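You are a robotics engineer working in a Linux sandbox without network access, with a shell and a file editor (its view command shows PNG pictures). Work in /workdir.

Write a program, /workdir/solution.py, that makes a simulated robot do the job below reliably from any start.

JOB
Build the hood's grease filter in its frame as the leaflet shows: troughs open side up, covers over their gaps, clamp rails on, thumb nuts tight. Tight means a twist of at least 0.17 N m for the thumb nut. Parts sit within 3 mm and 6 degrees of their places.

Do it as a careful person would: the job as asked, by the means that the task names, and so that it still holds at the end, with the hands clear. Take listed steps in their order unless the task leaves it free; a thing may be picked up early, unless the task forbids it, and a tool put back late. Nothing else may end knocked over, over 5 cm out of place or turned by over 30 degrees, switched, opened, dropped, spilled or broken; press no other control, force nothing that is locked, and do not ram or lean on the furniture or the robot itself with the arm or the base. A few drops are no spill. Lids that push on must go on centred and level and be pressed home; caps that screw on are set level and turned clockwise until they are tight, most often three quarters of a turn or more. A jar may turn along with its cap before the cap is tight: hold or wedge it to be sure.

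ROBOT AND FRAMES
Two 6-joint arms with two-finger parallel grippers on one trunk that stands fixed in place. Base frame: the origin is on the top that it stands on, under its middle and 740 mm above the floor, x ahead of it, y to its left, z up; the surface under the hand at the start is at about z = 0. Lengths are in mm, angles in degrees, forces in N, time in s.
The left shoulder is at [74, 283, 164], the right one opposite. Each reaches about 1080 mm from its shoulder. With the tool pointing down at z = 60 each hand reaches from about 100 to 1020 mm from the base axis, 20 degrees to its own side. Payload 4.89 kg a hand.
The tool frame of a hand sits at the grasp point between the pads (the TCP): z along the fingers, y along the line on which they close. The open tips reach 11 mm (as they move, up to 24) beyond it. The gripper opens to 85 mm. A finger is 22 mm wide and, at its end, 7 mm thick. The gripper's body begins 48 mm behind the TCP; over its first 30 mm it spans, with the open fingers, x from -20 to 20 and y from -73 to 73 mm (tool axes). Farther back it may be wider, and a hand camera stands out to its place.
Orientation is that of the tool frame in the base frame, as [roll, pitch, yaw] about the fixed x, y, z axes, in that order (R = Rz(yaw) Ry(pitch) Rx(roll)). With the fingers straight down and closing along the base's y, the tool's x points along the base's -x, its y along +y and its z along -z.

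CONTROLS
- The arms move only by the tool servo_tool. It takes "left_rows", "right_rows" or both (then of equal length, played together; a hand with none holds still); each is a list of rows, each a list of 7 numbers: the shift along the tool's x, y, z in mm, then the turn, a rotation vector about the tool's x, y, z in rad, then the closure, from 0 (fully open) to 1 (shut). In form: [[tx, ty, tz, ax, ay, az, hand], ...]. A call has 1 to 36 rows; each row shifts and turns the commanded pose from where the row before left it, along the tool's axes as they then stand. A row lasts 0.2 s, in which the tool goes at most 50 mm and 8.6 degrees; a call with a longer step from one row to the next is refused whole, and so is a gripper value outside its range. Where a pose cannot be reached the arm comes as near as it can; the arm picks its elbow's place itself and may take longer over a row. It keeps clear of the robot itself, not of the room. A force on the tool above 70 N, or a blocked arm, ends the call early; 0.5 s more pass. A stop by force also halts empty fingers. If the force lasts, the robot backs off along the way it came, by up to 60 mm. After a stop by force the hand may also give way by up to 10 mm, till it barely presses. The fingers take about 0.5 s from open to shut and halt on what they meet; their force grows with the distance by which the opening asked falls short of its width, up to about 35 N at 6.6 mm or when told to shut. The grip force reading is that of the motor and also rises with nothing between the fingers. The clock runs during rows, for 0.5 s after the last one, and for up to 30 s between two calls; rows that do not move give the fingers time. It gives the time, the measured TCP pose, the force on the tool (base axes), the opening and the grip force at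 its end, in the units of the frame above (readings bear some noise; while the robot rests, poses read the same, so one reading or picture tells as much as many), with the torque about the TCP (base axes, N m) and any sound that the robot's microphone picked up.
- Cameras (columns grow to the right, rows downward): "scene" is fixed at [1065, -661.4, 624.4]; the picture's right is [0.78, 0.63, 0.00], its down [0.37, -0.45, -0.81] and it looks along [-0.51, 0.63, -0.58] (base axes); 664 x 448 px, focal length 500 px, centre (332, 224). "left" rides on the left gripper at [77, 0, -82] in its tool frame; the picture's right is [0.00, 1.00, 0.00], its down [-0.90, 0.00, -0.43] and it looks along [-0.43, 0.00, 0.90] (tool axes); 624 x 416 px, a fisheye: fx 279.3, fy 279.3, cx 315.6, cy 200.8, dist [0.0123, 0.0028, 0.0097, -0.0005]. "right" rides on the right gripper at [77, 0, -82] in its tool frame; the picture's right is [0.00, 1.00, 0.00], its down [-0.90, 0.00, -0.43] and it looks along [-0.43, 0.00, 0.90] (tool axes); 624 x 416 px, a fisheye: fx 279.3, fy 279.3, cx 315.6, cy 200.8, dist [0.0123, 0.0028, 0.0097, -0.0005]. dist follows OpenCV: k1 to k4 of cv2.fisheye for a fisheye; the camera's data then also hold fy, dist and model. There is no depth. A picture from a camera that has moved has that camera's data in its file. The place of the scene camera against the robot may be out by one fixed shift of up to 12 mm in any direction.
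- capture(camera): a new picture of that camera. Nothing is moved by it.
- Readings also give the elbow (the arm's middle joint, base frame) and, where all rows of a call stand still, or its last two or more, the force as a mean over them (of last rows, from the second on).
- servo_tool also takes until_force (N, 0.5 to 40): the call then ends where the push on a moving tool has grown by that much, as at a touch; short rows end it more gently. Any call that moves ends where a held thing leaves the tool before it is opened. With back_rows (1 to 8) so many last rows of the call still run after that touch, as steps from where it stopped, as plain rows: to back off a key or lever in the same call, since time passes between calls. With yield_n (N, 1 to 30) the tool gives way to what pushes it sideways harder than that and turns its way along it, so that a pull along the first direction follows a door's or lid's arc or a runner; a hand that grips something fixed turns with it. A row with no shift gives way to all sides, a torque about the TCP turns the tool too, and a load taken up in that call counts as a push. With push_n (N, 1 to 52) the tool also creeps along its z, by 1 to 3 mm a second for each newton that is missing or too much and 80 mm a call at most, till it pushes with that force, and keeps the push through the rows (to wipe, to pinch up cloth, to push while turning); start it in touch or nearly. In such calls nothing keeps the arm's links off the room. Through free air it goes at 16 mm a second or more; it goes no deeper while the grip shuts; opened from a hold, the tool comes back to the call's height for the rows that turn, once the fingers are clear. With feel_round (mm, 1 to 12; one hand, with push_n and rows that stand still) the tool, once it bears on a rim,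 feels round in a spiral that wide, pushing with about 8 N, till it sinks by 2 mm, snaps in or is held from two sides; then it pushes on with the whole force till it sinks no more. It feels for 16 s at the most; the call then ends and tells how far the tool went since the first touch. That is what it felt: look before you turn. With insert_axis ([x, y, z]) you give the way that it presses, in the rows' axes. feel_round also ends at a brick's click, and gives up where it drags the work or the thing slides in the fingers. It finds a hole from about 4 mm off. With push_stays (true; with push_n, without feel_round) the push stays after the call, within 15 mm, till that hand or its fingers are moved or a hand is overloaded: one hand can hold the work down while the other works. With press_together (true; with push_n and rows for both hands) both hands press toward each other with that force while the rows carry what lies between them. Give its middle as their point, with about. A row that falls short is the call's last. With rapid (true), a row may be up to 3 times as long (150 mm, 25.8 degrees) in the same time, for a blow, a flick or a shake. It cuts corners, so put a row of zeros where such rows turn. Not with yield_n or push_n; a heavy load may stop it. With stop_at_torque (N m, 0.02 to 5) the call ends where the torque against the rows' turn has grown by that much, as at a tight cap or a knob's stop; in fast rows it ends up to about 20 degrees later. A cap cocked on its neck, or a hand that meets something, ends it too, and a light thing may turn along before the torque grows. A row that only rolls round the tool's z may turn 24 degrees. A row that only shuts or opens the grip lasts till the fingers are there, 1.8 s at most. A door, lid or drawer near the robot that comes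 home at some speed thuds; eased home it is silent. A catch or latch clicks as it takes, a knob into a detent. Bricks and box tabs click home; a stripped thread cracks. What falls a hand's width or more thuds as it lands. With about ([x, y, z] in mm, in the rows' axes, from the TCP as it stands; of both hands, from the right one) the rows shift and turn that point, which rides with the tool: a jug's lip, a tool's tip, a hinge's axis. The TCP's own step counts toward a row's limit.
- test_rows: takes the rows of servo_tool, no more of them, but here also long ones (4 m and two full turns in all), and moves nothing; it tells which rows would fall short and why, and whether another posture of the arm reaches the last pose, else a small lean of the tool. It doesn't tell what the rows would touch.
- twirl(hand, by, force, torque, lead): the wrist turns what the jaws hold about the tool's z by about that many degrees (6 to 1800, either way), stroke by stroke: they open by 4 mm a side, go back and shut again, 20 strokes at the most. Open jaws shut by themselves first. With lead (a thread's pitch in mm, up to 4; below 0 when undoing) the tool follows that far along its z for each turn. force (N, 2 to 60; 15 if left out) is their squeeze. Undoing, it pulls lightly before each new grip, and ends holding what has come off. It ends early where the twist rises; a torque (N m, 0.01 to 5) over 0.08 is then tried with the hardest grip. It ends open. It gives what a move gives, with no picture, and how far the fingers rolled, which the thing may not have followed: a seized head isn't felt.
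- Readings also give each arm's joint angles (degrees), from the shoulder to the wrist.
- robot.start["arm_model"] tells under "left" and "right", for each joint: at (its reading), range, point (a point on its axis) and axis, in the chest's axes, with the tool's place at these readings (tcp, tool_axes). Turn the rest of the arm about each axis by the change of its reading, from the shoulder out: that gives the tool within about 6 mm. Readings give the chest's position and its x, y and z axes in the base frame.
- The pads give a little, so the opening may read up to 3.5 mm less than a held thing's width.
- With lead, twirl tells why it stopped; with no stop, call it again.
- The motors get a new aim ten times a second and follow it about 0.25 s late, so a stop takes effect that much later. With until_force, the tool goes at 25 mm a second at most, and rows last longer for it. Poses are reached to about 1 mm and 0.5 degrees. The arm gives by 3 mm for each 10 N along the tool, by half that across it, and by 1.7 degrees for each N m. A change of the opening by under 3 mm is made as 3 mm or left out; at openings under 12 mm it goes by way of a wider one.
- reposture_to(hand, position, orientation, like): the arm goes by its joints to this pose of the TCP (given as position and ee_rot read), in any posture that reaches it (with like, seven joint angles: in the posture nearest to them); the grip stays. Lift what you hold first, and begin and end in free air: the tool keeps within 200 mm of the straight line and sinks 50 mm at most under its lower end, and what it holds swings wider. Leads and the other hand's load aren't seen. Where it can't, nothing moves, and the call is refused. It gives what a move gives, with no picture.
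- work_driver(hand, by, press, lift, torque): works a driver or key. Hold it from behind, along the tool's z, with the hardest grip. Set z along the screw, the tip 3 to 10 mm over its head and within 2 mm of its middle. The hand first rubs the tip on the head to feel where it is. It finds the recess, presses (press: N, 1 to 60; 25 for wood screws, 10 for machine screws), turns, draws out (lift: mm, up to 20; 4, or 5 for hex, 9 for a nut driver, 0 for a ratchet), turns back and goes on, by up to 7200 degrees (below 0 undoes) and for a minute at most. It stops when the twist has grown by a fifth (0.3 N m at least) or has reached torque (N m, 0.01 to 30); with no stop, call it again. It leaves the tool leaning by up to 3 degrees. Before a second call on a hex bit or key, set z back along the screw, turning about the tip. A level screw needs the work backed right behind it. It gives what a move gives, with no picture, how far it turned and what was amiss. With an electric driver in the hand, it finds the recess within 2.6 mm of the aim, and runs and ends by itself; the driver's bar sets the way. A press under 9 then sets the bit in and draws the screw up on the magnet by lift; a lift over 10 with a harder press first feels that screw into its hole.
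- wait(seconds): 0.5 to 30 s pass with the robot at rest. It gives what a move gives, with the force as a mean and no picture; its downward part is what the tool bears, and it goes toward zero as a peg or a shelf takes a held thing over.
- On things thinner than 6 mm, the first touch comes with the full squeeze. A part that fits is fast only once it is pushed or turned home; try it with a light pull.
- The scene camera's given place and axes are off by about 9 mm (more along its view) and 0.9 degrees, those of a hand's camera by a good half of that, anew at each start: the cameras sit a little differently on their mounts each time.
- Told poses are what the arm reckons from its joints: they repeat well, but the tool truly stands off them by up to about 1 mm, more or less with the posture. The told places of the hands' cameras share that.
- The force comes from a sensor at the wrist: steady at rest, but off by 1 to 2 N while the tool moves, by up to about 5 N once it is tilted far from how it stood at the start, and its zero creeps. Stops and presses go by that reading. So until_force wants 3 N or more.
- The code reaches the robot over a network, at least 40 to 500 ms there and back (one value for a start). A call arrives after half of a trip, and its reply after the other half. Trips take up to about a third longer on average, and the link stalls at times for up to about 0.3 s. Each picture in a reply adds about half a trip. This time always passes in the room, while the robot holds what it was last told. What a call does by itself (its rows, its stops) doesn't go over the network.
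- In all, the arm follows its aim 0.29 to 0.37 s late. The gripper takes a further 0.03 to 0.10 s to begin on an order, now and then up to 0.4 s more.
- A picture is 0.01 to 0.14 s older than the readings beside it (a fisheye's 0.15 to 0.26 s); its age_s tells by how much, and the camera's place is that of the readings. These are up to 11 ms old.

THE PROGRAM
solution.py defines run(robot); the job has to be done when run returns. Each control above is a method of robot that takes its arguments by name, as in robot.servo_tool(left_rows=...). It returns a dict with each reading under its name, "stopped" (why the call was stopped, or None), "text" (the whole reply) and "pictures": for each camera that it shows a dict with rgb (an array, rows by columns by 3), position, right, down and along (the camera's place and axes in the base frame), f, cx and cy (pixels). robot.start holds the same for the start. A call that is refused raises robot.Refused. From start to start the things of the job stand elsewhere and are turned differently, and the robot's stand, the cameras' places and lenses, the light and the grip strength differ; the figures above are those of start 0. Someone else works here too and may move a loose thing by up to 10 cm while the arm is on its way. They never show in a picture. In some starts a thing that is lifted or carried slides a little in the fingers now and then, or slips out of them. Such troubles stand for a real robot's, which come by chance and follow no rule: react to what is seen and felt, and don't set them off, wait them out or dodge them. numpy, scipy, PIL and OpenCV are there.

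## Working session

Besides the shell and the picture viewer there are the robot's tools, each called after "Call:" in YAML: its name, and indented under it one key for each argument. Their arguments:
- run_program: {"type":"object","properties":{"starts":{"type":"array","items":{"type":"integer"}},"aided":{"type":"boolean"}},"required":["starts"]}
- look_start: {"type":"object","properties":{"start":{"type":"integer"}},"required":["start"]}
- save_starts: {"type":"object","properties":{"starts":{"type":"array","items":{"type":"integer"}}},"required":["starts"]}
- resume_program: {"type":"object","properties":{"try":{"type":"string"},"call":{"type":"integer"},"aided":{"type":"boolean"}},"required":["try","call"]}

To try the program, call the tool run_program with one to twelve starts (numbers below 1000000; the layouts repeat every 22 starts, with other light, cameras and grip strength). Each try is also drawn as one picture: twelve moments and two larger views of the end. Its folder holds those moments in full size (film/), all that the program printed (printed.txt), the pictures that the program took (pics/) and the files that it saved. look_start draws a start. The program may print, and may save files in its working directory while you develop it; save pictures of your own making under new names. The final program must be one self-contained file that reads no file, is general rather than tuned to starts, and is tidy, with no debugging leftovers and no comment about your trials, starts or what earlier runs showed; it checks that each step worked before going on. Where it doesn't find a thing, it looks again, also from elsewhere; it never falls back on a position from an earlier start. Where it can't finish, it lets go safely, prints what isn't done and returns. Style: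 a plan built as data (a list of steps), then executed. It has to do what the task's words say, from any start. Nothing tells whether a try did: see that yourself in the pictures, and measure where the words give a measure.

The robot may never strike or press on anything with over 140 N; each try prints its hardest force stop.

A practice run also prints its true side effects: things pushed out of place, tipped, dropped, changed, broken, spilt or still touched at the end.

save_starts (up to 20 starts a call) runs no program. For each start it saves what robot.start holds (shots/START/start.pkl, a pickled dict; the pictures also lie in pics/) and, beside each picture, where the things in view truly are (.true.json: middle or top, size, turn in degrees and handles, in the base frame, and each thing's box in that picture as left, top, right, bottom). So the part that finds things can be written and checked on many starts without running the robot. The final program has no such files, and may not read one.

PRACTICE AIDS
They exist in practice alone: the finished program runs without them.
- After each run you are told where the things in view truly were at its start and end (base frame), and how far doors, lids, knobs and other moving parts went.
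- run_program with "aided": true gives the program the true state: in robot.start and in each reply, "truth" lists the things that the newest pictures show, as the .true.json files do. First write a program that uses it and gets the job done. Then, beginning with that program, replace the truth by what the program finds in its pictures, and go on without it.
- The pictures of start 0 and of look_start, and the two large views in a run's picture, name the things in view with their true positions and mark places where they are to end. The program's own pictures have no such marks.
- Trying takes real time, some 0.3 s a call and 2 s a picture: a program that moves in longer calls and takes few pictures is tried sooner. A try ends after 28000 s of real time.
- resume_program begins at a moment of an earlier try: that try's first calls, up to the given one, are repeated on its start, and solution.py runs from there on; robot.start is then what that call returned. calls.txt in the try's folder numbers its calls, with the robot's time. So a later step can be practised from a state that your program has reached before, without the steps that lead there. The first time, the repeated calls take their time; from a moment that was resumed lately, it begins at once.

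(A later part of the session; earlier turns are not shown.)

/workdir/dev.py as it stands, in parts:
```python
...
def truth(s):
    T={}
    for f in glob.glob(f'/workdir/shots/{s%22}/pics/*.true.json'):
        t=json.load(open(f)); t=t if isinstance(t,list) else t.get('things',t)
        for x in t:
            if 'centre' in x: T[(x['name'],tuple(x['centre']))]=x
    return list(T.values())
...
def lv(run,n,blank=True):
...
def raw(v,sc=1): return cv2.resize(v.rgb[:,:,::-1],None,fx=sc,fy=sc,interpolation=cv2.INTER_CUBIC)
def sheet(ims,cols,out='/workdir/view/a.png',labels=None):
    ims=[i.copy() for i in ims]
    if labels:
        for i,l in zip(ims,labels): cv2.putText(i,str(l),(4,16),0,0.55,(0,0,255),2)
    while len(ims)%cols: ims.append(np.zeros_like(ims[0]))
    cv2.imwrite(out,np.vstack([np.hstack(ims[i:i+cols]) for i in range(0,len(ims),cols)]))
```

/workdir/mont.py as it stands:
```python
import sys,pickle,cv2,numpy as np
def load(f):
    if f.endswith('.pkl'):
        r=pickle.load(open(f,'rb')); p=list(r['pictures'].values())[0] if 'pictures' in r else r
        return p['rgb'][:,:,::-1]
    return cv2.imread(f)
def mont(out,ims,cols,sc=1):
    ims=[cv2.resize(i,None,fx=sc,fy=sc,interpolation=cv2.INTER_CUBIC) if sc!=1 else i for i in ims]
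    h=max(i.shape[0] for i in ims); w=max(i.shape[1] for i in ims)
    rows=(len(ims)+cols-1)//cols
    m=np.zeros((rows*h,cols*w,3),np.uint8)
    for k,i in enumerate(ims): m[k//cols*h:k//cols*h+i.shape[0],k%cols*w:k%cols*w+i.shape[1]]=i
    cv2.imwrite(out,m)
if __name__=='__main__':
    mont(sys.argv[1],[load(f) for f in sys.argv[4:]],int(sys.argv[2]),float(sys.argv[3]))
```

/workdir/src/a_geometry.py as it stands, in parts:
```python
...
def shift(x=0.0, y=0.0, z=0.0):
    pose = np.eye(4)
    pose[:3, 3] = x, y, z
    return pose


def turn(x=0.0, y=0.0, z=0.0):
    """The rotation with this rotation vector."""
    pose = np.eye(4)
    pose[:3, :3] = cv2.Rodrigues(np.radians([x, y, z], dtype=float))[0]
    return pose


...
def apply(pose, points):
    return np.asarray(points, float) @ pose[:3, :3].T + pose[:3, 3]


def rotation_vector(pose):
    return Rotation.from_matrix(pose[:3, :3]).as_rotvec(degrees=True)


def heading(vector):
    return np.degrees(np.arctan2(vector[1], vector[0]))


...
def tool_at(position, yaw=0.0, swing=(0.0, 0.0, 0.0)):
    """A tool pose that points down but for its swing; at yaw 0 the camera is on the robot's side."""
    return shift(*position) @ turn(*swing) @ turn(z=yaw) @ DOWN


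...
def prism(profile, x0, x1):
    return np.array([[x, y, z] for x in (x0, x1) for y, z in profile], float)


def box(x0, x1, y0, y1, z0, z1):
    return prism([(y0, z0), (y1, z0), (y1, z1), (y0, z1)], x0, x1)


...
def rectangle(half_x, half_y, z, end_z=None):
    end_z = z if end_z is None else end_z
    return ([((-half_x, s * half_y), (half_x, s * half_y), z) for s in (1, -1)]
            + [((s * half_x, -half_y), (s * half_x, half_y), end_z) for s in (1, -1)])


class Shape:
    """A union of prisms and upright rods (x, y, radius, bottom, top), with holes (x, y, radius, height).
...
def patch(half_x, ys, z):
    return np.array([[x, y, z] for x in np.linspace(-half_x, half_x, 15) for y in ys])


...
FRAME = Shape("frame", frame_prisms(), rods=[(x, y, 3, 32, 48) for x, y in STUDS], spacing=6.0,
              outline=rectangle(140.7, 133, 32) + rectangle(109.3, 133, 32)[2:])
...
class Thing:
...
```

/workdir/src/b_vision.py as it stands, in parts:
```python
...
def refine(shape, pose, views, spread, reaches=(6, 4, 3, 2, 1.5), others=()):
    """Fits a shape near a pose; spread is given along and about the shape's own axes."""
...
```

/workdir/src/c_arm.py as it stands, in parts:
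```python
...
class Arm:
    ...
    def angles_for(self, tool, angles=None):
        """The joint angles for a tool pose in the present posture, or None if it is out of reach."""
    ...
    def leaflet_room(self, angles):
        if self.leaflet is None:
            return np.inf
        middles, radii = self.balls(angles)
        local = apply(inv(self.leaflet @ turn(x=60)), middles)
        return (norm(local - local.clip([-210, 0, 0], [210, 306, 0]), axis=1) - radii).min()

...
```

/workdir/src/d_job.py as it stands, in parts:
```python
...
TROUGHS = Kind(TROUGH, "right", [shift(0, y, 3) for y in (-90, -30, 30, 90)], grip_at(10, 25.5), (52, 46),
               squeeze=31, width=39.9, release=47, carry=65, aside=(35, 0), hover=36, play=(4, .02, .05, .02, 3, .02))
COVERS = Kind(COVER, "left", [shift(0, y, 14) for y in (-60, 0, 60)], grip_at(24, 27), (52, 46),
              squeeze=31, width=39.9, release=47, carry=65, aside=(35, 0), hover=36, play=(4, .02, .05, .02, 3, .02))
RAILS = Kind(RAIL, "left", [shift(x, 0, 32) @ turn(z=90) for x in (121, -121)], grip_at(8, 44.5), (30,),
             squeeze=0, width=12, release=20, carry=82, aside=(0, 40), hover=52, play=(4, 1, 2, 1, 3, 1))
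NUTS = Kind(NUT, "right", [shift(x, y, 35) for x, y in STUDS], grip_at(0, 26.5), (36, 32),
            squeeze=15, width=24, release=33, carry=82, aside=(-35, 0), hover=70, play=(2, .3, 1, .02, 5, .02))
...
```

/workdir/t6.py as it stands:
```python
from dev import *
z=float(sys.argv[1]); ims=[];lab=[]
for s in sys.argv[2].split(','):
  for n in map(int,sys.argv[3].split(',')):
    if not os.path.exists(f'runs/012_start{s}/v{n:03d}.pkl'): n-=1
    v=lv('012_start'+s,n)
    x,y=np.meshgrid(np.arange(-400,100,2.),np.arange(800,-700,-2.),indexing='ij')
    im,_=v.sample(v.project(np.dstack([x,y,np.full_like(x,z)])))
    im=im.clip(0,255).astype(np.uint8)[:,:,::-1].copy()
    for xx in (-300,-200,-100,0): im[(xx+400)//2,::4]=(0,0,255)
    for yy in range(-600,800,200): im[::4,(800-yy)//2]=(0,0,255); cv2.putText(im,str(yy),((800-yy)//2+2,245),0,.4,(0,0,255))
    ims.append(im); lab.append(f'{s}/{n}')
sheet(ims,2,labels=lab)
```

View /workdir/view/a.png

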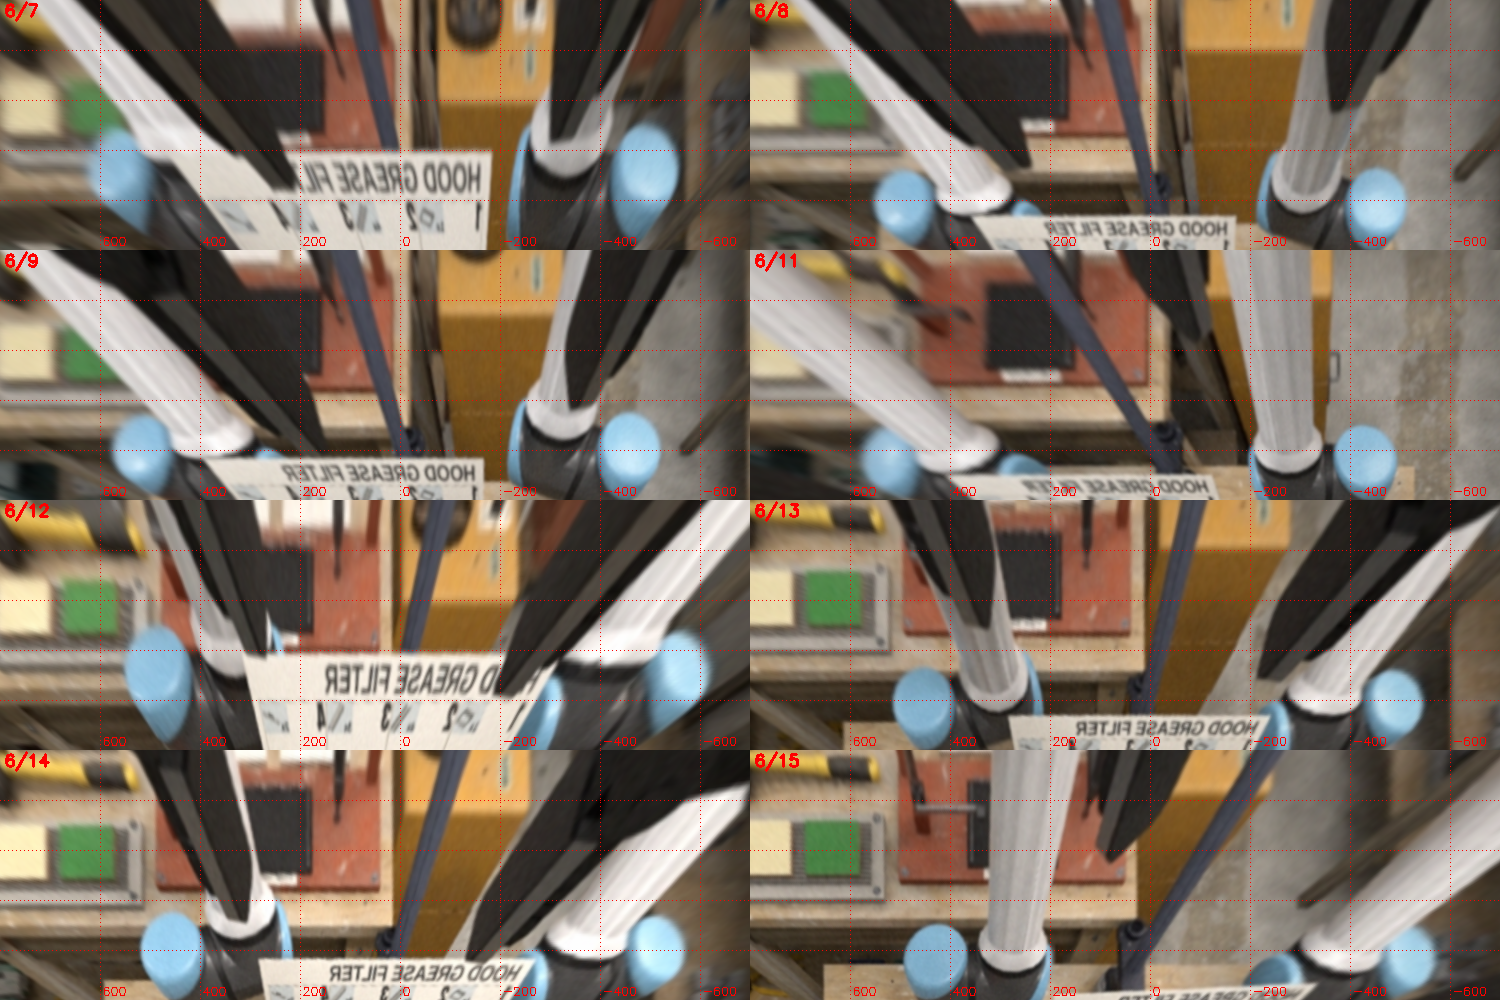

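```bash
cd /workdir && python3 t6.py 80 6,5,21,12 8,13,15,11 >/dev/null; python3 -c "
import cv2;im=cv2.imread('view/a.png');print(im.shape)"
```

```text
(2000, 1500, 3)
```

View /workdir/view/a.png

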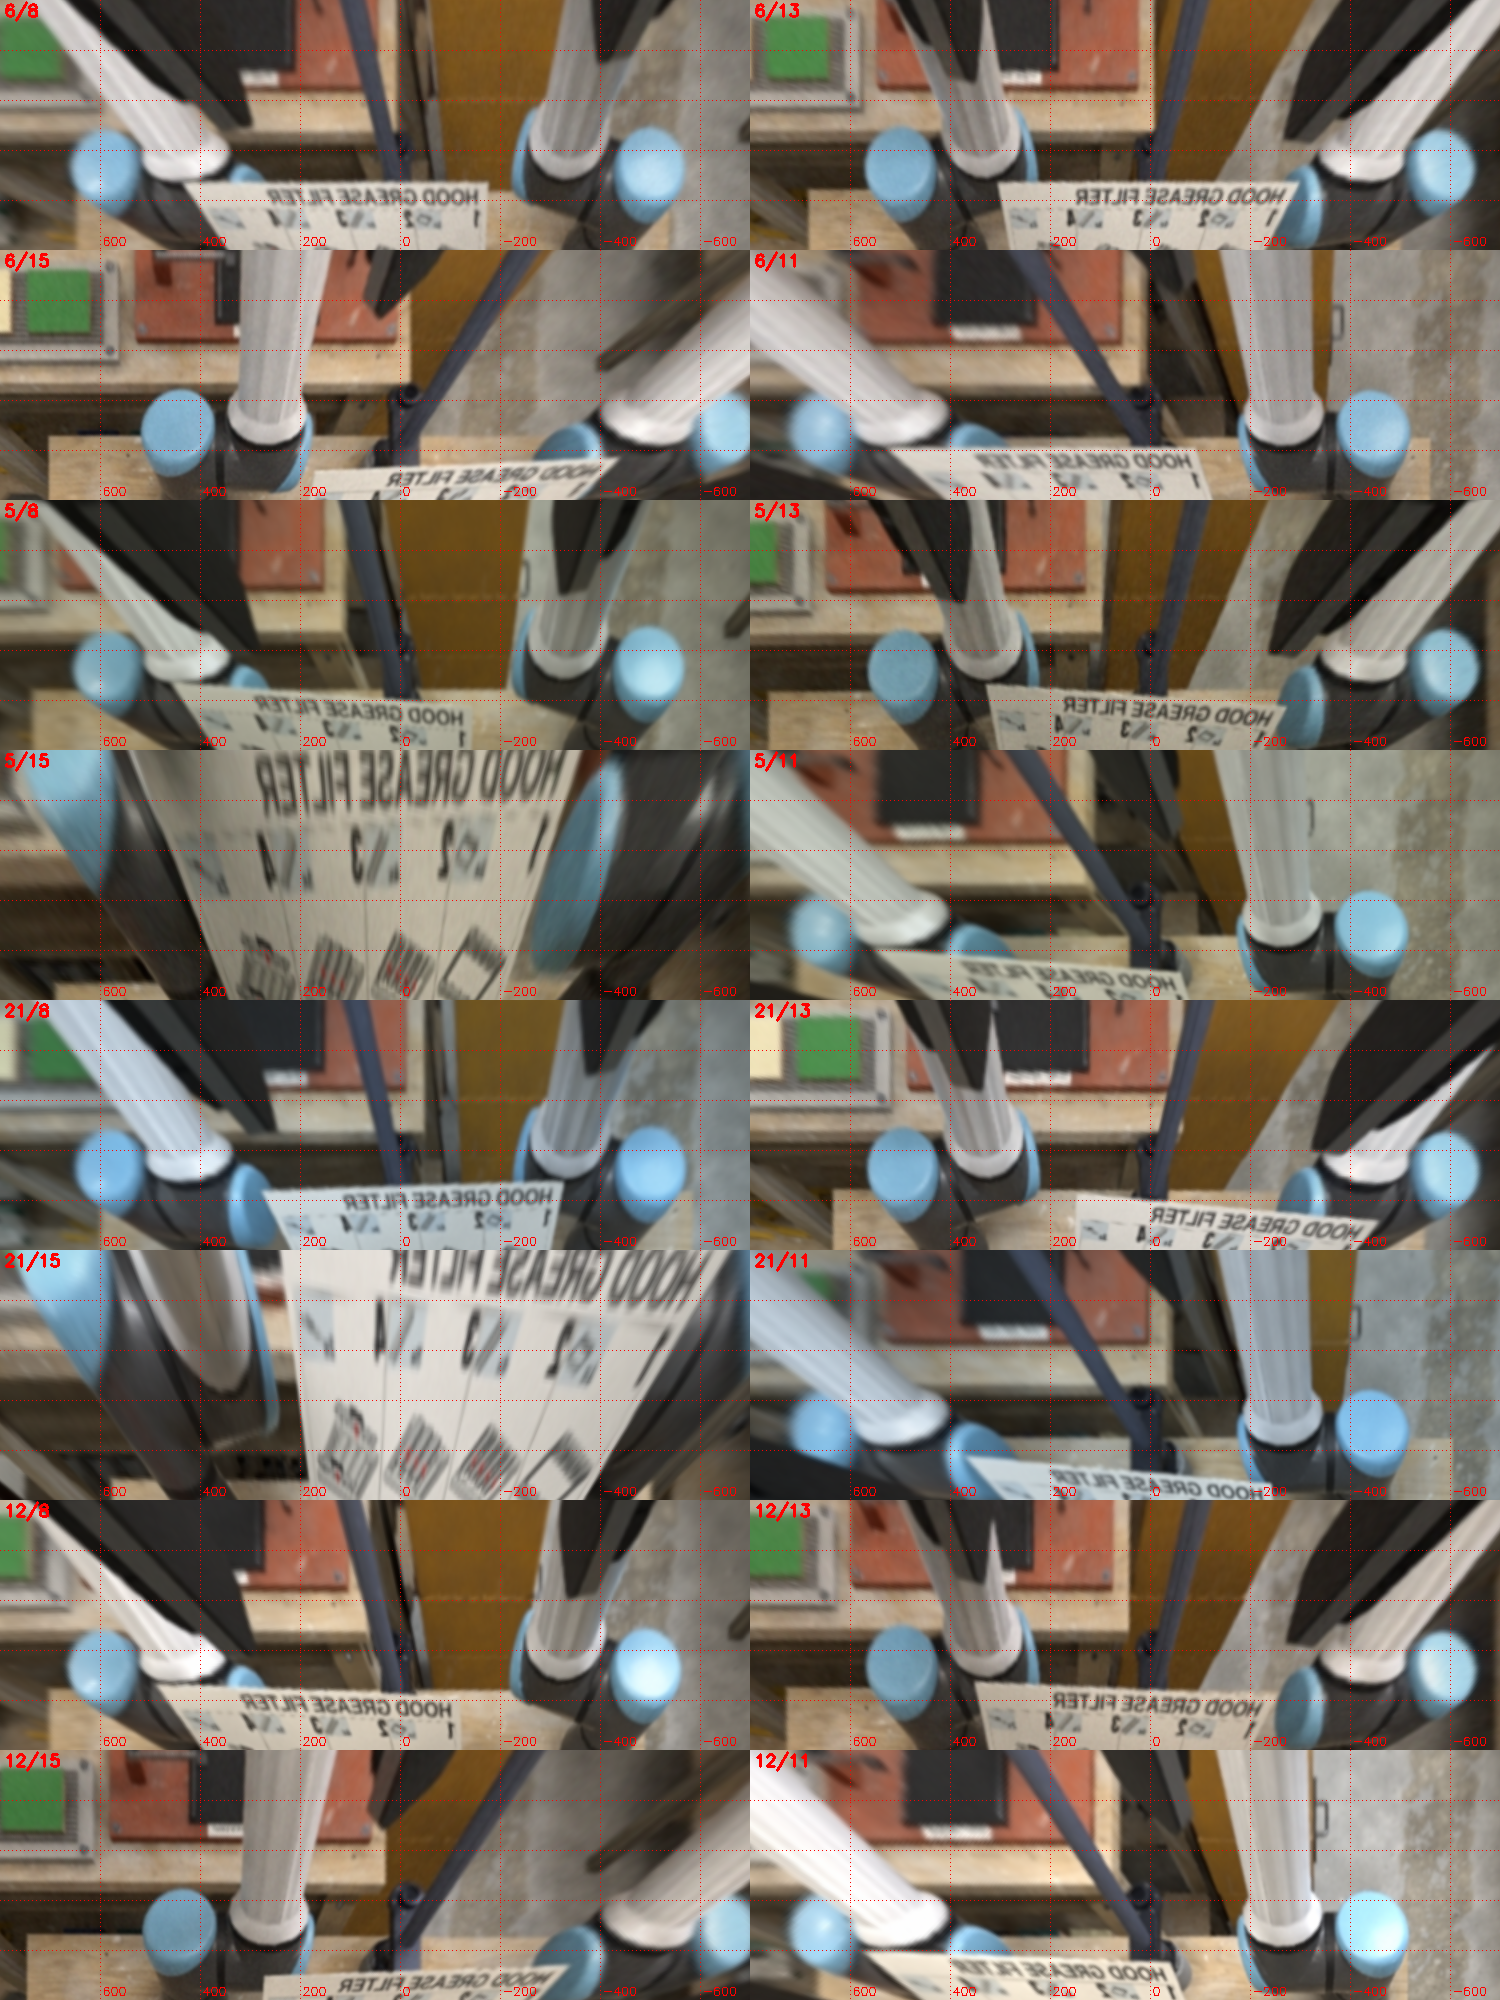

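```bash
cd /workdir && grep -n "blocked" runs/011_start94/calls.txt | cut -c1-300 | head; grep -c blocked runs/012_*/log.txt; cat > t7.py <<'EOF'
from dev import *
class R: pass
st=pickle.load(open('shots/6/start.pkl','rb')); r=R(); r.start=st
A={s:Arm(r,s,dict(st)) for s in ('left','right')}
def P(x,z=None):
    c=x['centre']; return shift(c[0],c[1],x['foot_top_z'][0] if z is None else z)@turn(z=x['yaw'])
def layout(s):
    out={}
    for x in truth(s): out.setdefault(x['name'],[]).append(x)
    lf=out.get('leaflet'); L=None
    if lf:
        x=lf[0]; yaw=(x['yaw']%180); L=shift(*x['centre'][:2],0)@turn(z=yaw)@shift(0,-85,0)
    return out,L
if __name__=='__main__':
  for s in range(22):
    out,L=layout(s); F=P(out['filter frame'][0],0)
    for a in A.values(): a.leaflet=L
    def q(a,t):
        x=A[a].angles_for(t); return (np.nan,np.nan) if x is None else (x[0],A[a].leaflet_room(x))
    txt='L%d %s'%(s, 'no leaflet' if L is None else 'lf(%.0f %.0f %.0f)'%(L[0,3],L[1,3],heading(L[:3,0])))
    txt+=' | railpick '+' '.join('%.0f'%max(q('left',P(x)@turn(z=a)@RAILS.grip)[1] for a in (0,180)) for x in out['clamp rail'])
    txt+=' | trpick %.0f'%min(max(q('right',P(x)@turn(z=a)@TROUGHS.grip)[1] for a in (0,180)) for x in out['baffle trough'])
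    txt+=' | cov q1 '+' '.join('%.1f/%.0f'%min(q('left',F@se@turn(z=a)@COVERS.grip) for a in (0,180)) for se in COVERS.seats)
    txt+=' | rail L '+' '.join('%.1f/%.0f'%min(q('left',F@se@turn(z=a)@RAILS.grip) for a in (0,180)) for se in RAILS.seats)
    txt+=' R '+' '.join('%.0f/%.0f'%min(q('right',F@se@turn(z=a)@RAILS.grip) for a in (0,180)) for se in RAILS.seats)
    txt+=' | studs R '+' '.join('%.0f/%.0f'%q('right',tool_at(apply(F@se,[0,0,26]))) for se in NUTS.seats)
    print(txt)
EOF
python3 t7.py; grep -h "survey" runs/012_*/log.txt | grep -v DONE | cut -c1-120; grep -l leaflet shots/*/pics/*.true.json | wc -l; python3 -c "
from dev import *
for s in (6,0,21,12): print([x for x in truth(s) if x['name']=='leaflet'])"
```

```text
runs/012_start12/log.txt:2
runs/012_start21/log.txt:0
runs/012_start5/log.txt:0
runs/012_start6/log.txt:2
L0 no leaflet | railpick inf inf | trpick inf | cov q1 24.3/inf 27.2/inf 30.7/inf | rail L 17.7/inf 37.3/inf R 41/inf 20/inf | studs R 46/inf 37/inf 24/inf 18/inf
L1 no leaflet | railpick inf inf | trpick inf | cov q1 25.4/inf 28.1/inf 31.3/inf | rail L 18.5/inf 38.7/inf R 40/inf 20/inf | studs R 46/inf 36/inf 24/inf 17/inf
L2 no leaflet | railpick inf inf | trpick inf | cov q1 26.7/inf 29.4/inf 32.8/inf | rail L 19.3/inf 40.5/inf R 42/inf 22/inf | studs R 48/inf 37/inf 27/inf 18/inf
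L3 no leaflet | railpick inf inf | trpick inf | cov q1 27.2/inf 32.8/inf 37.7/inf | rail L 40.4/inf 28.2/inf R 42/inf 26/inf | studs R 33/inf 49/inf 19/inf 33/inf
L4 no leaflet | railpick inf inf | trpick inf | cov q1 25.8/inf 29.0/inf 32.7/inf | rail L 19.4/inf 39.0/inf R 41/inf 20/inf | studs R 47/inf 37/inf 24/inf 18/inf
L5 lf(268 76 96) | railpick -29 -29 | trpick 79 | cov q1 17.1/-17 19.2/-2 21.9/15 | rail L 7.7/-12 32.4/12 R 46/54 30/107 | studs R 52/93 42/10 35/84 26/78
L6 no leaflet | railpick inf inf | trpick inf | cov q1 36.3/inf 31.4/inf 25.7/inf | rail L 26.1/inf 40.3/inf R 29/inf 44/inf | studs R 36/inf 22/inf 51/inf 35/inf
L7 no leaflet | railpick inf inf | trpick inf | cov q1 24.2/inf 26.9/inf 30.0/inf | rail L 17.5/inf 37.1/inf R 39/inf 20/inf | studs R 45/inf 36/inf 23/inf 17/inf
L8 lf(262 116 89) | railpick -42 -45 | trpick 128 | cov q1 18.9/4 21.0/21 23.8/38 | rail L 9.2/10 34.5/37 R 47/90 30/149 | studs R 53/77 42/62 37/78 26/128
L9 no leaflet | railpick inf inf | trpick inf | cov q1 25.9/inf 28.6/inf 31.8/inf | rail L 18.7/inf 39.5/inf R 41/inf 21/inf | studs R 47/inf 37/inf 26/inf 18/inf
L10 no leaflet | railpick inf inf | trpick inf | cov q1 26.1/inf 29.2/inf 32.9/inf | rail L 19.1/inf 39.8/inf R 43/inf 22/inf | studs R 49/inf 38/inf 27/inf 19/inf
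L11 no leaflet | railpick inf inf | trpick inf | cov q1 16.4/inf 18.4/inf 20.8/inf | rail L 7.2/inf 31.7/inf R 46/inf 30/inf | studs R 52/inf 42/inf 36/inf 26/inf
L12 no leaflet | railpick inf inf | trpick inf | cov q1 21.6/inf 23.6/inf 26.0/inf | rail L 13.1/inf 35.8/inf R 42/inf 25/inf | studs R 49/inf 38/inf 31/inf 21/inf
L13 no leaflet | railpick inf inf | trpick inf | cov q1 26.9/inf 29.5/inf 32.6/inf | rail L 19.6/inf 40.5/inf R 40/inf 21/inf | studs R 47/inf 36/inf 26/inf 17/inf
L14 no leaflet | railpick inf inf | trpick inf | cov q1 26.6/inf 28.5/inf 31.0/inf | rail L 18.2/inf 40.6/inf R 41/inf 23/inf | studs R 48/inf 36/inf 30/inf 18/inf
L15 no leaflet | railpick inf inf | trpick inf | cov q1 29.0/inf 25.9/inf 23.4/inf | rail L 37.9/inf 15.2/inf R 25/inf 44/inf | studs R 22/inf 31/inf 39/inf 50/inf
L16 no leaflet | railpick inf inf | trpick inf | cov q1 34.9/inf 30.2/inf 24.8/inf | rail L 24.9/inf 39.2/inf R 28/inf 40/inf | studs R 35/inf 21/inf 49/inf 31/inf
L17 no leaflet | railpick inf inf | trpick inf | cov q1 28.0/inf 30.5/inf 33.5/inf | rail L 20.5/inf 41.7/inf R 40/inf 21/inf | studs R 47/inf 36/inf 27/inf 17/inf
L18 no leaflet | railpick inf inf | trpick inf | cov q1 26.3/inf 29.5/inf 33.5/inf | rail L 19.3/inf 40.1/inf R 43/inf 23/inf | studs R 50/inf 39/inf 27/inf 20/inf
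L19 no leaflet | railpick inf inf | trpick inf | cov q1 28.2/inf 30.7/inf 33.9/inf | rail L 20.2/inf 42.4/inf R 42/inf 23/inf | studs R 49/inf 37/inf 30/inf 18/inf
L20 no leaflet | railpick inf inf | trpick inf | cov q1 25.8/inf 28.8/inf 32.5/inf | rail L 19.1/inf 39.1/inf R 41/inf 21/inf | studs R 47/inf 37/inf 25/inf 18/inf
L21 no leaflet | railpick inf inf | trpick inf | cov q1 31.2/inf 34.0/inf 37.3/inf | rail L 24.3/inf 44.4/inf R 39/inf 18/inf | studs R 46/inf 34/inf 24/inf 14/inf
c7 p3 t11 survey (502.0 56.6 0.0 y87.8 r0.0 p0.0) (275.8 78.0 -0.3 y92.4 r0.3 p-0.2) (0.6 -3.0 -12.0 y-0.1 r-0.0 p-0.4)
c14 p6 t26 survey (502.3 56.2 0.0 y87.3 r0.0 p0.0) (278.1 57.9 0.4 y92.4 r-0.3 p0.2) (2.9 0.6 -4.2 y0.6 r0.2 p-0.4)
c7 p3 t11 survey (454.5 -32.1 0.0 y86.6 r0.0 p0.0) (276.7 40.3 0.0 y87.8 r-0.4 p-0.8) (-2.8 -0.1 1.1 y-0.4 r0.4 p-0.2)
c14 p6 t27 survey (454.4 -33.2 0.0 y86.5 r0.0 p0.0) (276.4 41.1 0.1 y88.5 r0.4 p0.2) (-4.5 -4.2 -9.1 y-0.1 r-0.0 p0.2)
c7 p3 t14 survey (486.0 103.8 0.0 y90.9 r0.0 p0.0) (282.0 70.4 0.1 y94.3 r-0.0 p-0.2) (5.2 2.9 -7.7 y-0.9 r-0.6 p0.1)
c14 p6 t33 survey (486.8 105.0 0.0 y90.9 r0.0 p0.0) (281.0 82.4 -1.0 y94.7 r0.2 p0.2) (4.4 -1.0 -11.1 y0.5 r0.4 p-0.0)
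c7 p3 t10 survey (438.1 18.3 0.0 y-0.2 r0.0 p0.0) (267.9 48.8 -0.5 y89.6 r0.0 p-0.4) (2.2 -2.7 -9.0 y-0.1 r-0.1 p-0.2)
c14 p6 t26 survey (438.7 17.6 0.0 y-0.2 r0.0 p0.0) (269.0 48.3 -0.2 y89.9 r0.1 p0.0) (-2.2 -2.7 3.5 y0.4 r0.5 p0.1)
6
[]
[]
[]
[]
```

```bash
cd /workdir && python3 -c "
from dev import *
ns=(13,14,15,17)
vs=[lv('011_start88',n) for n in ns]
sheet([raw(v,2)[:,224:1024] for v in vs],2,labels=ns)
print([t for t in vs[0].truth if 'trough' in t['name']][:2])
"
```

```text
[{'name': 'baffle trough', 'centre': [596.0, 24.0, 12.0], 'size': [196.0, 40.0, 18.0], 'yaw': 95.0, 'tilt': 0, 'foot_top_z': [3.0, 21.0]}, {'name': 'baffle trough', 'centre': [505.0, -295.0, 17.0], 'size': [196.0, 40.0, 18.0], 'yaw': 90.0, 'tilt': 0, 'foot_top_z': [8.0, 26.0]}]
```

View /workdir/view/a.png

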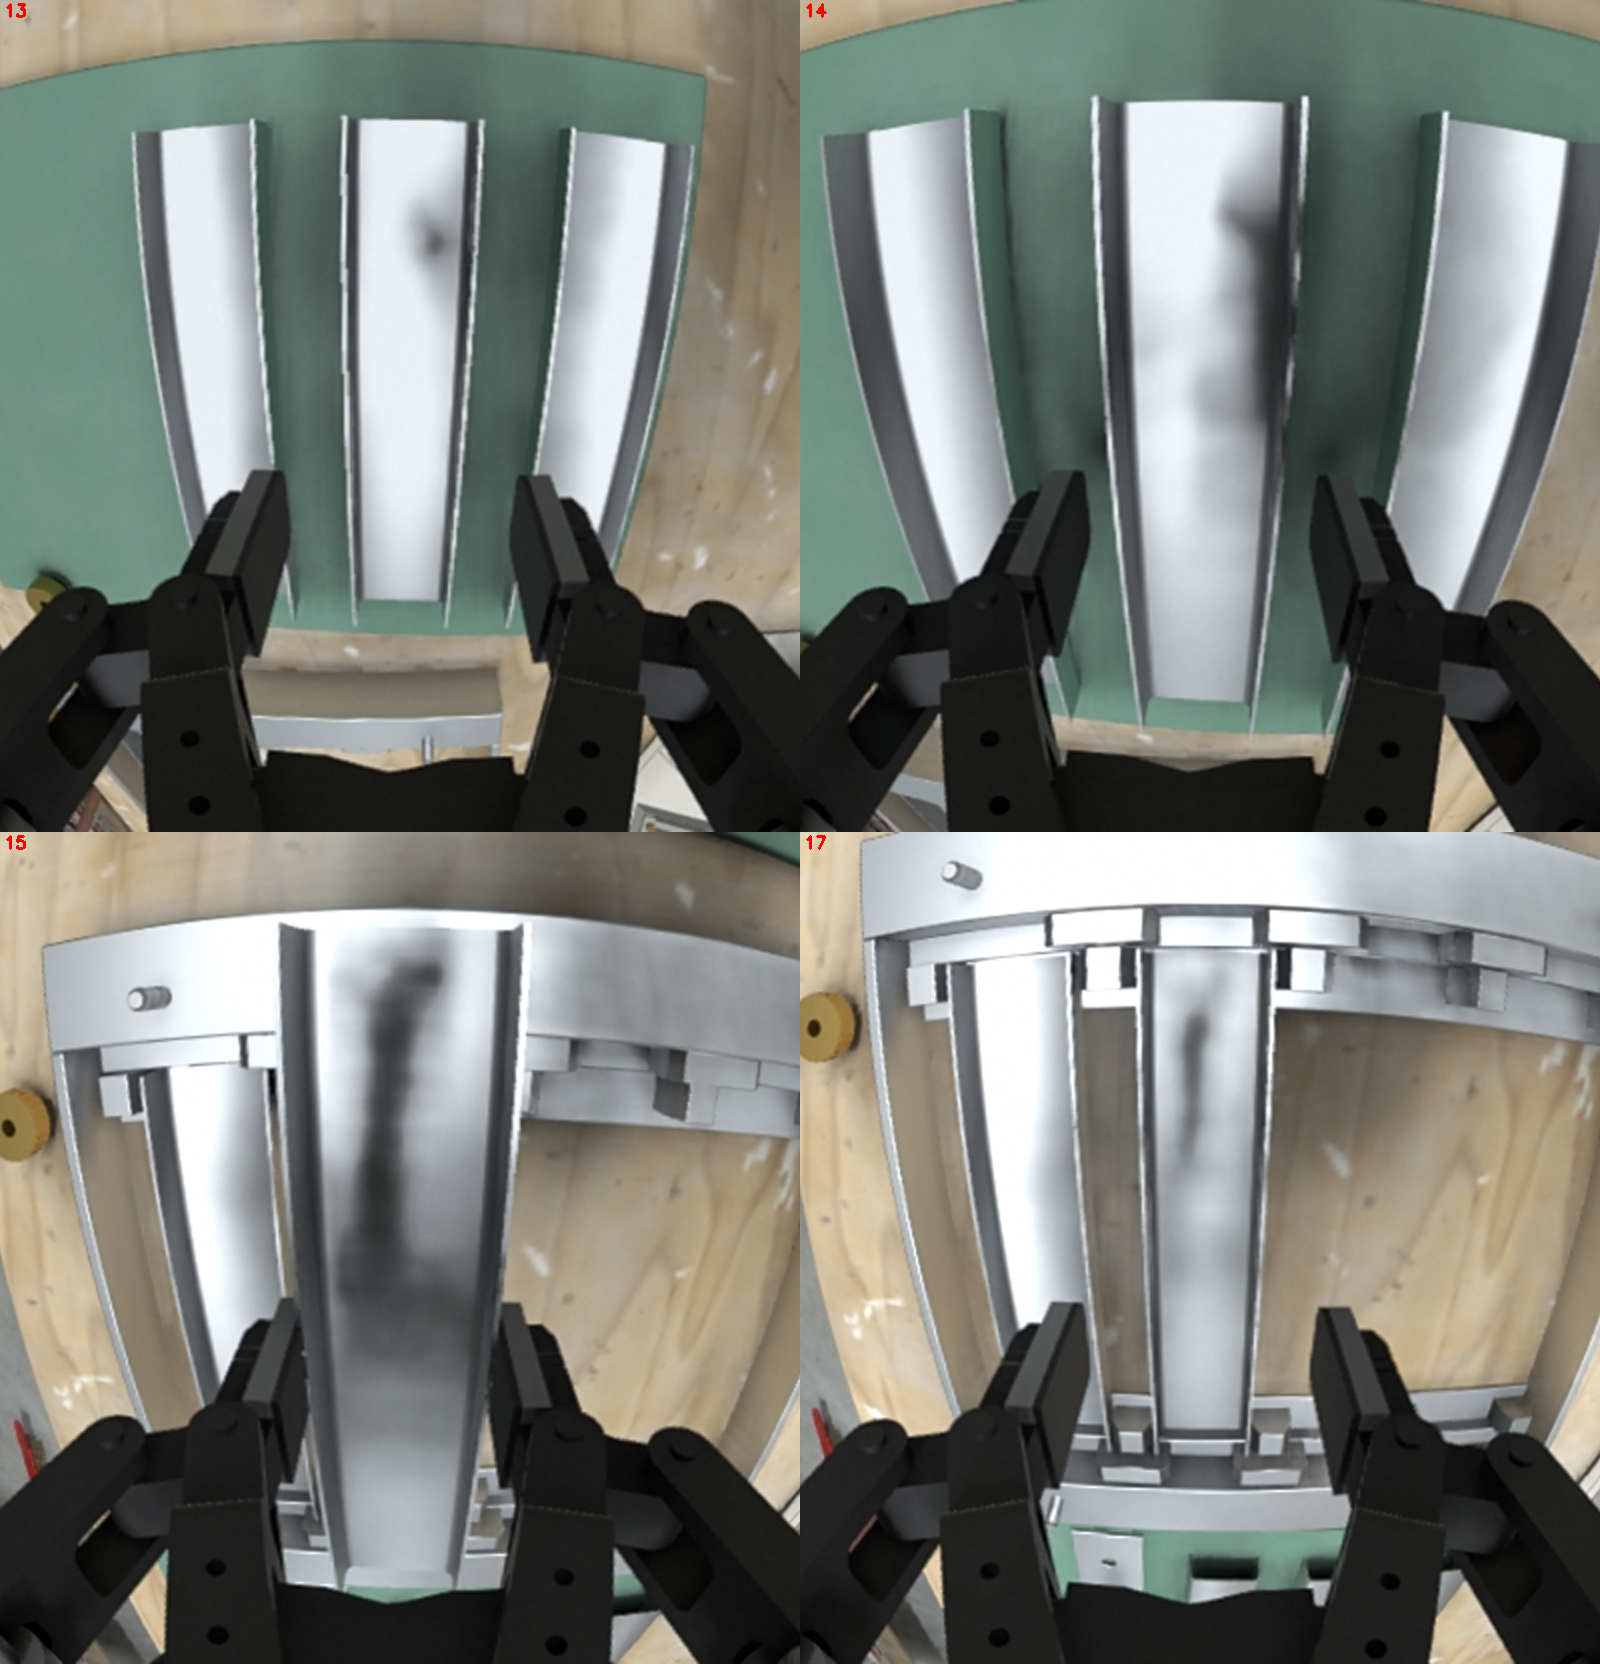

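```bash
cd /workdir && cat > t8.py <<'EOF'
from dev import *
import re,itertools
def TP(x):
    c=x['centre']; return shift(c[0],c[1],x['foot_top_z'][0])@turn(z=x['yaw'])
def cases(name,tags):
    out=[]
    for run in sorted(glob.glob('runs/011_*')):
        for l in open(run+'/log.txt'):
            w=l.split()
            if len(w)>3 and w[3] in tags:
                v=lv(os.path.basename(run),int(w[1][1:]))
                ts=[t for t in v.truth if t['name']==name and t['tilt']==0 and norm(np.array(t['centre'][:2])-v.d['tool'][:2,3])<32]
                if ts:
                    p=TP(ts[0])
                    if p[:3,0]@v.d['tool'][:3,0]<0: p=p@turn(z=180)
                    out.append((run[-2:],w[1],w[3],v,p))
    return out
def mk(fz,fy,yi,yo,top=18,L=98,blur=1.0):
    return Shape("trough", [prism([(yo * s, 0), (yo * s, top), (yi * s, top), (fy * s, fz), (fy * s, 0)], -L, L) for s in (1, -1)] + [box(-L, L, -fy, fy, 0, fz)],
               outline=rectangle(98, 19.5, 18, fz), steel=patch(88, (-6, 0, 6), fz), blur=blur, faint=lambda x, y, z, lengthwise: z < 0.5*fz)
if __name__=='__main__':
    C=cases('baffle trough',('bar','pre')); print(len(C))
    for par in eval(sys.argv[1]):
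        S=mk(*par); res={}
        for run,p,tag,v,T in C:
            f=refine(S,T,[v],[5,5,4,3,3,3],others=[Thing(FRAME,v.frame.pose)])
            d=inv(T)@f.pose; e=np.r_[d[:3,3],rotation_vector(d),f.change[6],f.lengthwise,f.crosswise]
            res.setdefault((tag,T[2,3]),[]).append(e)
        print(par)
        for k,e in res.items():
            if len(e)>3: print('  ',k,len(e),np.mean(e,0),np.std(e,0)[:6])
EOF
python3 t8.py "[(3.5,17.1,18.4,20),(0.8,17,18.8,20.4),(0.8,17.5,18.8,20.4),(0.8,17,18.6,20.6),(1.2,17.3,18.8,20.4),(0.8,17,19,20.2)]"
```

```text
85
(3.5, 17.1, 18.4, 20)
   ('bar', np.float64(8.0)) 16 [ 0.06 -0.03 -1.19  0.85 -0.21  0.09 -0.03  0.84  0.71] [0.81 0.77 1.26 2.28 0.76 0.14]
   ('pre', np.float64(8.0)) 16 [-0.31 -0.1  -0.61  0.68 -0.28  0.05 -0.    0.75  0.66] [0.83 0.97 1.43 3.47 0.88 0.22]
   ('bar', np.float64(3.0)) 33 [ 1.32  0.14  0.62 -0.1   0.08 -0.14  0.01  0.82  0.72] [0.8  0.92 2.27 2.04 1.12 0.26]
   ('pre', np.float64(3.0)) 20 [ 0.98 -0.11  0.15  0.1  -0.15 -0.18 -0.02  0.73  0.7 ] [0.67 1.17 1.34 2.3  0.87 0.26]
(0.8, 17, 18.8, 20.4)
   ('bar', np.float64(8.0)) 16 [ 0.12  0.02  0.22 -0.15  0.51  0.11 -0.06  1.    0.71] [0.8  0.74 0.19 0.72 0.14 0.11]
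   ('pre', np.float64(8.0)) 16 [-0.11 -0.07  0.25 -0.18  0.44  0.09  0.05  0.93  0.64] [0.77 0.82 0.45 0.8  0.18 0.12]
   ('bar', np.float64(3.0)) 33 [ 0.96  0.16  0.63  0.33  0.89 -0.11 -0.15  0.96  0.74] [0.97 0.98 0.59 0.86 0.3  0.25]
   ('pre', np.float64(3.0)) 20 [ 0.71 -0.14  0.76  0.46  0.41 -0.18  0.03  0.88  0.7 ] [0.76 1.05 1.03 1.23 0.72 0.23]
(0.8, 17.5, 18.8, 20.4)
   ('bar', np.float64(8.0)) 16 [ 0.06 -0.04 -0.18 -0.36  0.66  0.11 -0.4   0.89  0.75] [0.81 0.7  0.22 0.76 0.15 0.1 ]
   ('pre', np.float64(8.0)) 16 [-0.04 -0.13 -0.66  0.04  0.49  0.04 -0.38  0.79  0.67] [0.79 0.81 0.87 1.6  0.49 0.13]
   ('bar', np.float64(3.0)) 33 [ 0.9   0.15  1.01  0.37  0.64 -0.12 -0.24  0.81  0.75] [0.97 0.8  2.3  0.99 1.   0.29]
   ('pre', np.float64(3.0)) 20 [ 0.7  -0.11 -0.03  0.48  0.73 -0.19 -0.37  0.8   0.68] [0.83 1.03 1.11 1.56 0.71 0.28]
(0.8, 17, 18.6, 20.6)
   ('bar', np.float64(8.0)) 16 [ 0.12  0.01  0.11 -0.17  0.59  0.11 -0.08  0.98  0.67] [0.81 0.74 0.26 0.72 0.18 0.11]
   ('pre', np.float64(8.0)) 16 [-0.04 -0.09  0.1  -0.29  0.7   0.1   0.14  0.81  0.62] [0.78 0.82 0.68 0.9  0.32 0.14]
   ('bar', np.float64(3.0)) 33 [ 0.93  0.17  0.37  0.33  1.   -0.12 -0.17  0.94  0.73] [0.99 0.98 0.76 0.86 0.44 0.26]
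   ('pre', np.float64(3.0)) 20 [ 0.73 -0.1   0.66  0.41  0.5  -0.15  0.1   0.8   0.69] [0.79 1.06 1.34 1.21 0.9  0.21]
(1.2, 17.3, 18.8, 20.4)
   ('bar', np.float64(8.0)) 16 [ 0.08 -0.   -0.32 -0.21  0.57  0.11 -0.3   0.98  0.75] [0.81 0.74 0.18 0.77 0.12 0.11]
   ('pre', np.float64(8.0)) 16 [-0.1  -0.09 -0.33 -0.12  0.41  0.05 -0.16  0.83  0.68] [0.77 0.84 0.54 1.21 0.28 0.14]
   ('bar', np.float64(3.0)) 33 [ 1.01  0.13  0.67  0.34  0.77 -0.1  -0.27  0.88  0.76] [0.95 0.9  1.6  0.95 0.89 0.31]
   ('pre', np.float64(3.0)) 20 [ 0.74 -0.13  0.1   0.56  0.56 -0.19 -0.14  0.83  0.71] [0.81 1.05 0.98 1.42 0.69 0.25]
(0.8, 17, 19, 20.2)
   ('bar', np.float64(8.0)) 16 [ 0.1   0.01  0.19 -0.15  0.54  0.11 -0.01  0.97  0.75] [0.79 0.74 0.22 0.69 0.19 0.11]
   ('pre', np.float64(8.0)) 16 [-0.14 -0.06  0.37 -0.16  0.31  0.09  0.04  0.96  0.67] [0.76 0.82 0.37 0.77 0.15 0.11]
   ('bar', np.float64(3.0)) 33 [ 1.08  0.18  0.8   0.38  0.89 -0.12 -0.05  0.89  0.75] [0.97 0.98 1.12 0.61 0.55 0.25]
   ('pre', np.float64(3.0)) 20 [ 0.69 -0.13  0.88  0.34  0.34 -0.17  0.11  0.88  0.7 ] [0.72 1.06 1.07 1.15 0.75 0.23]
```

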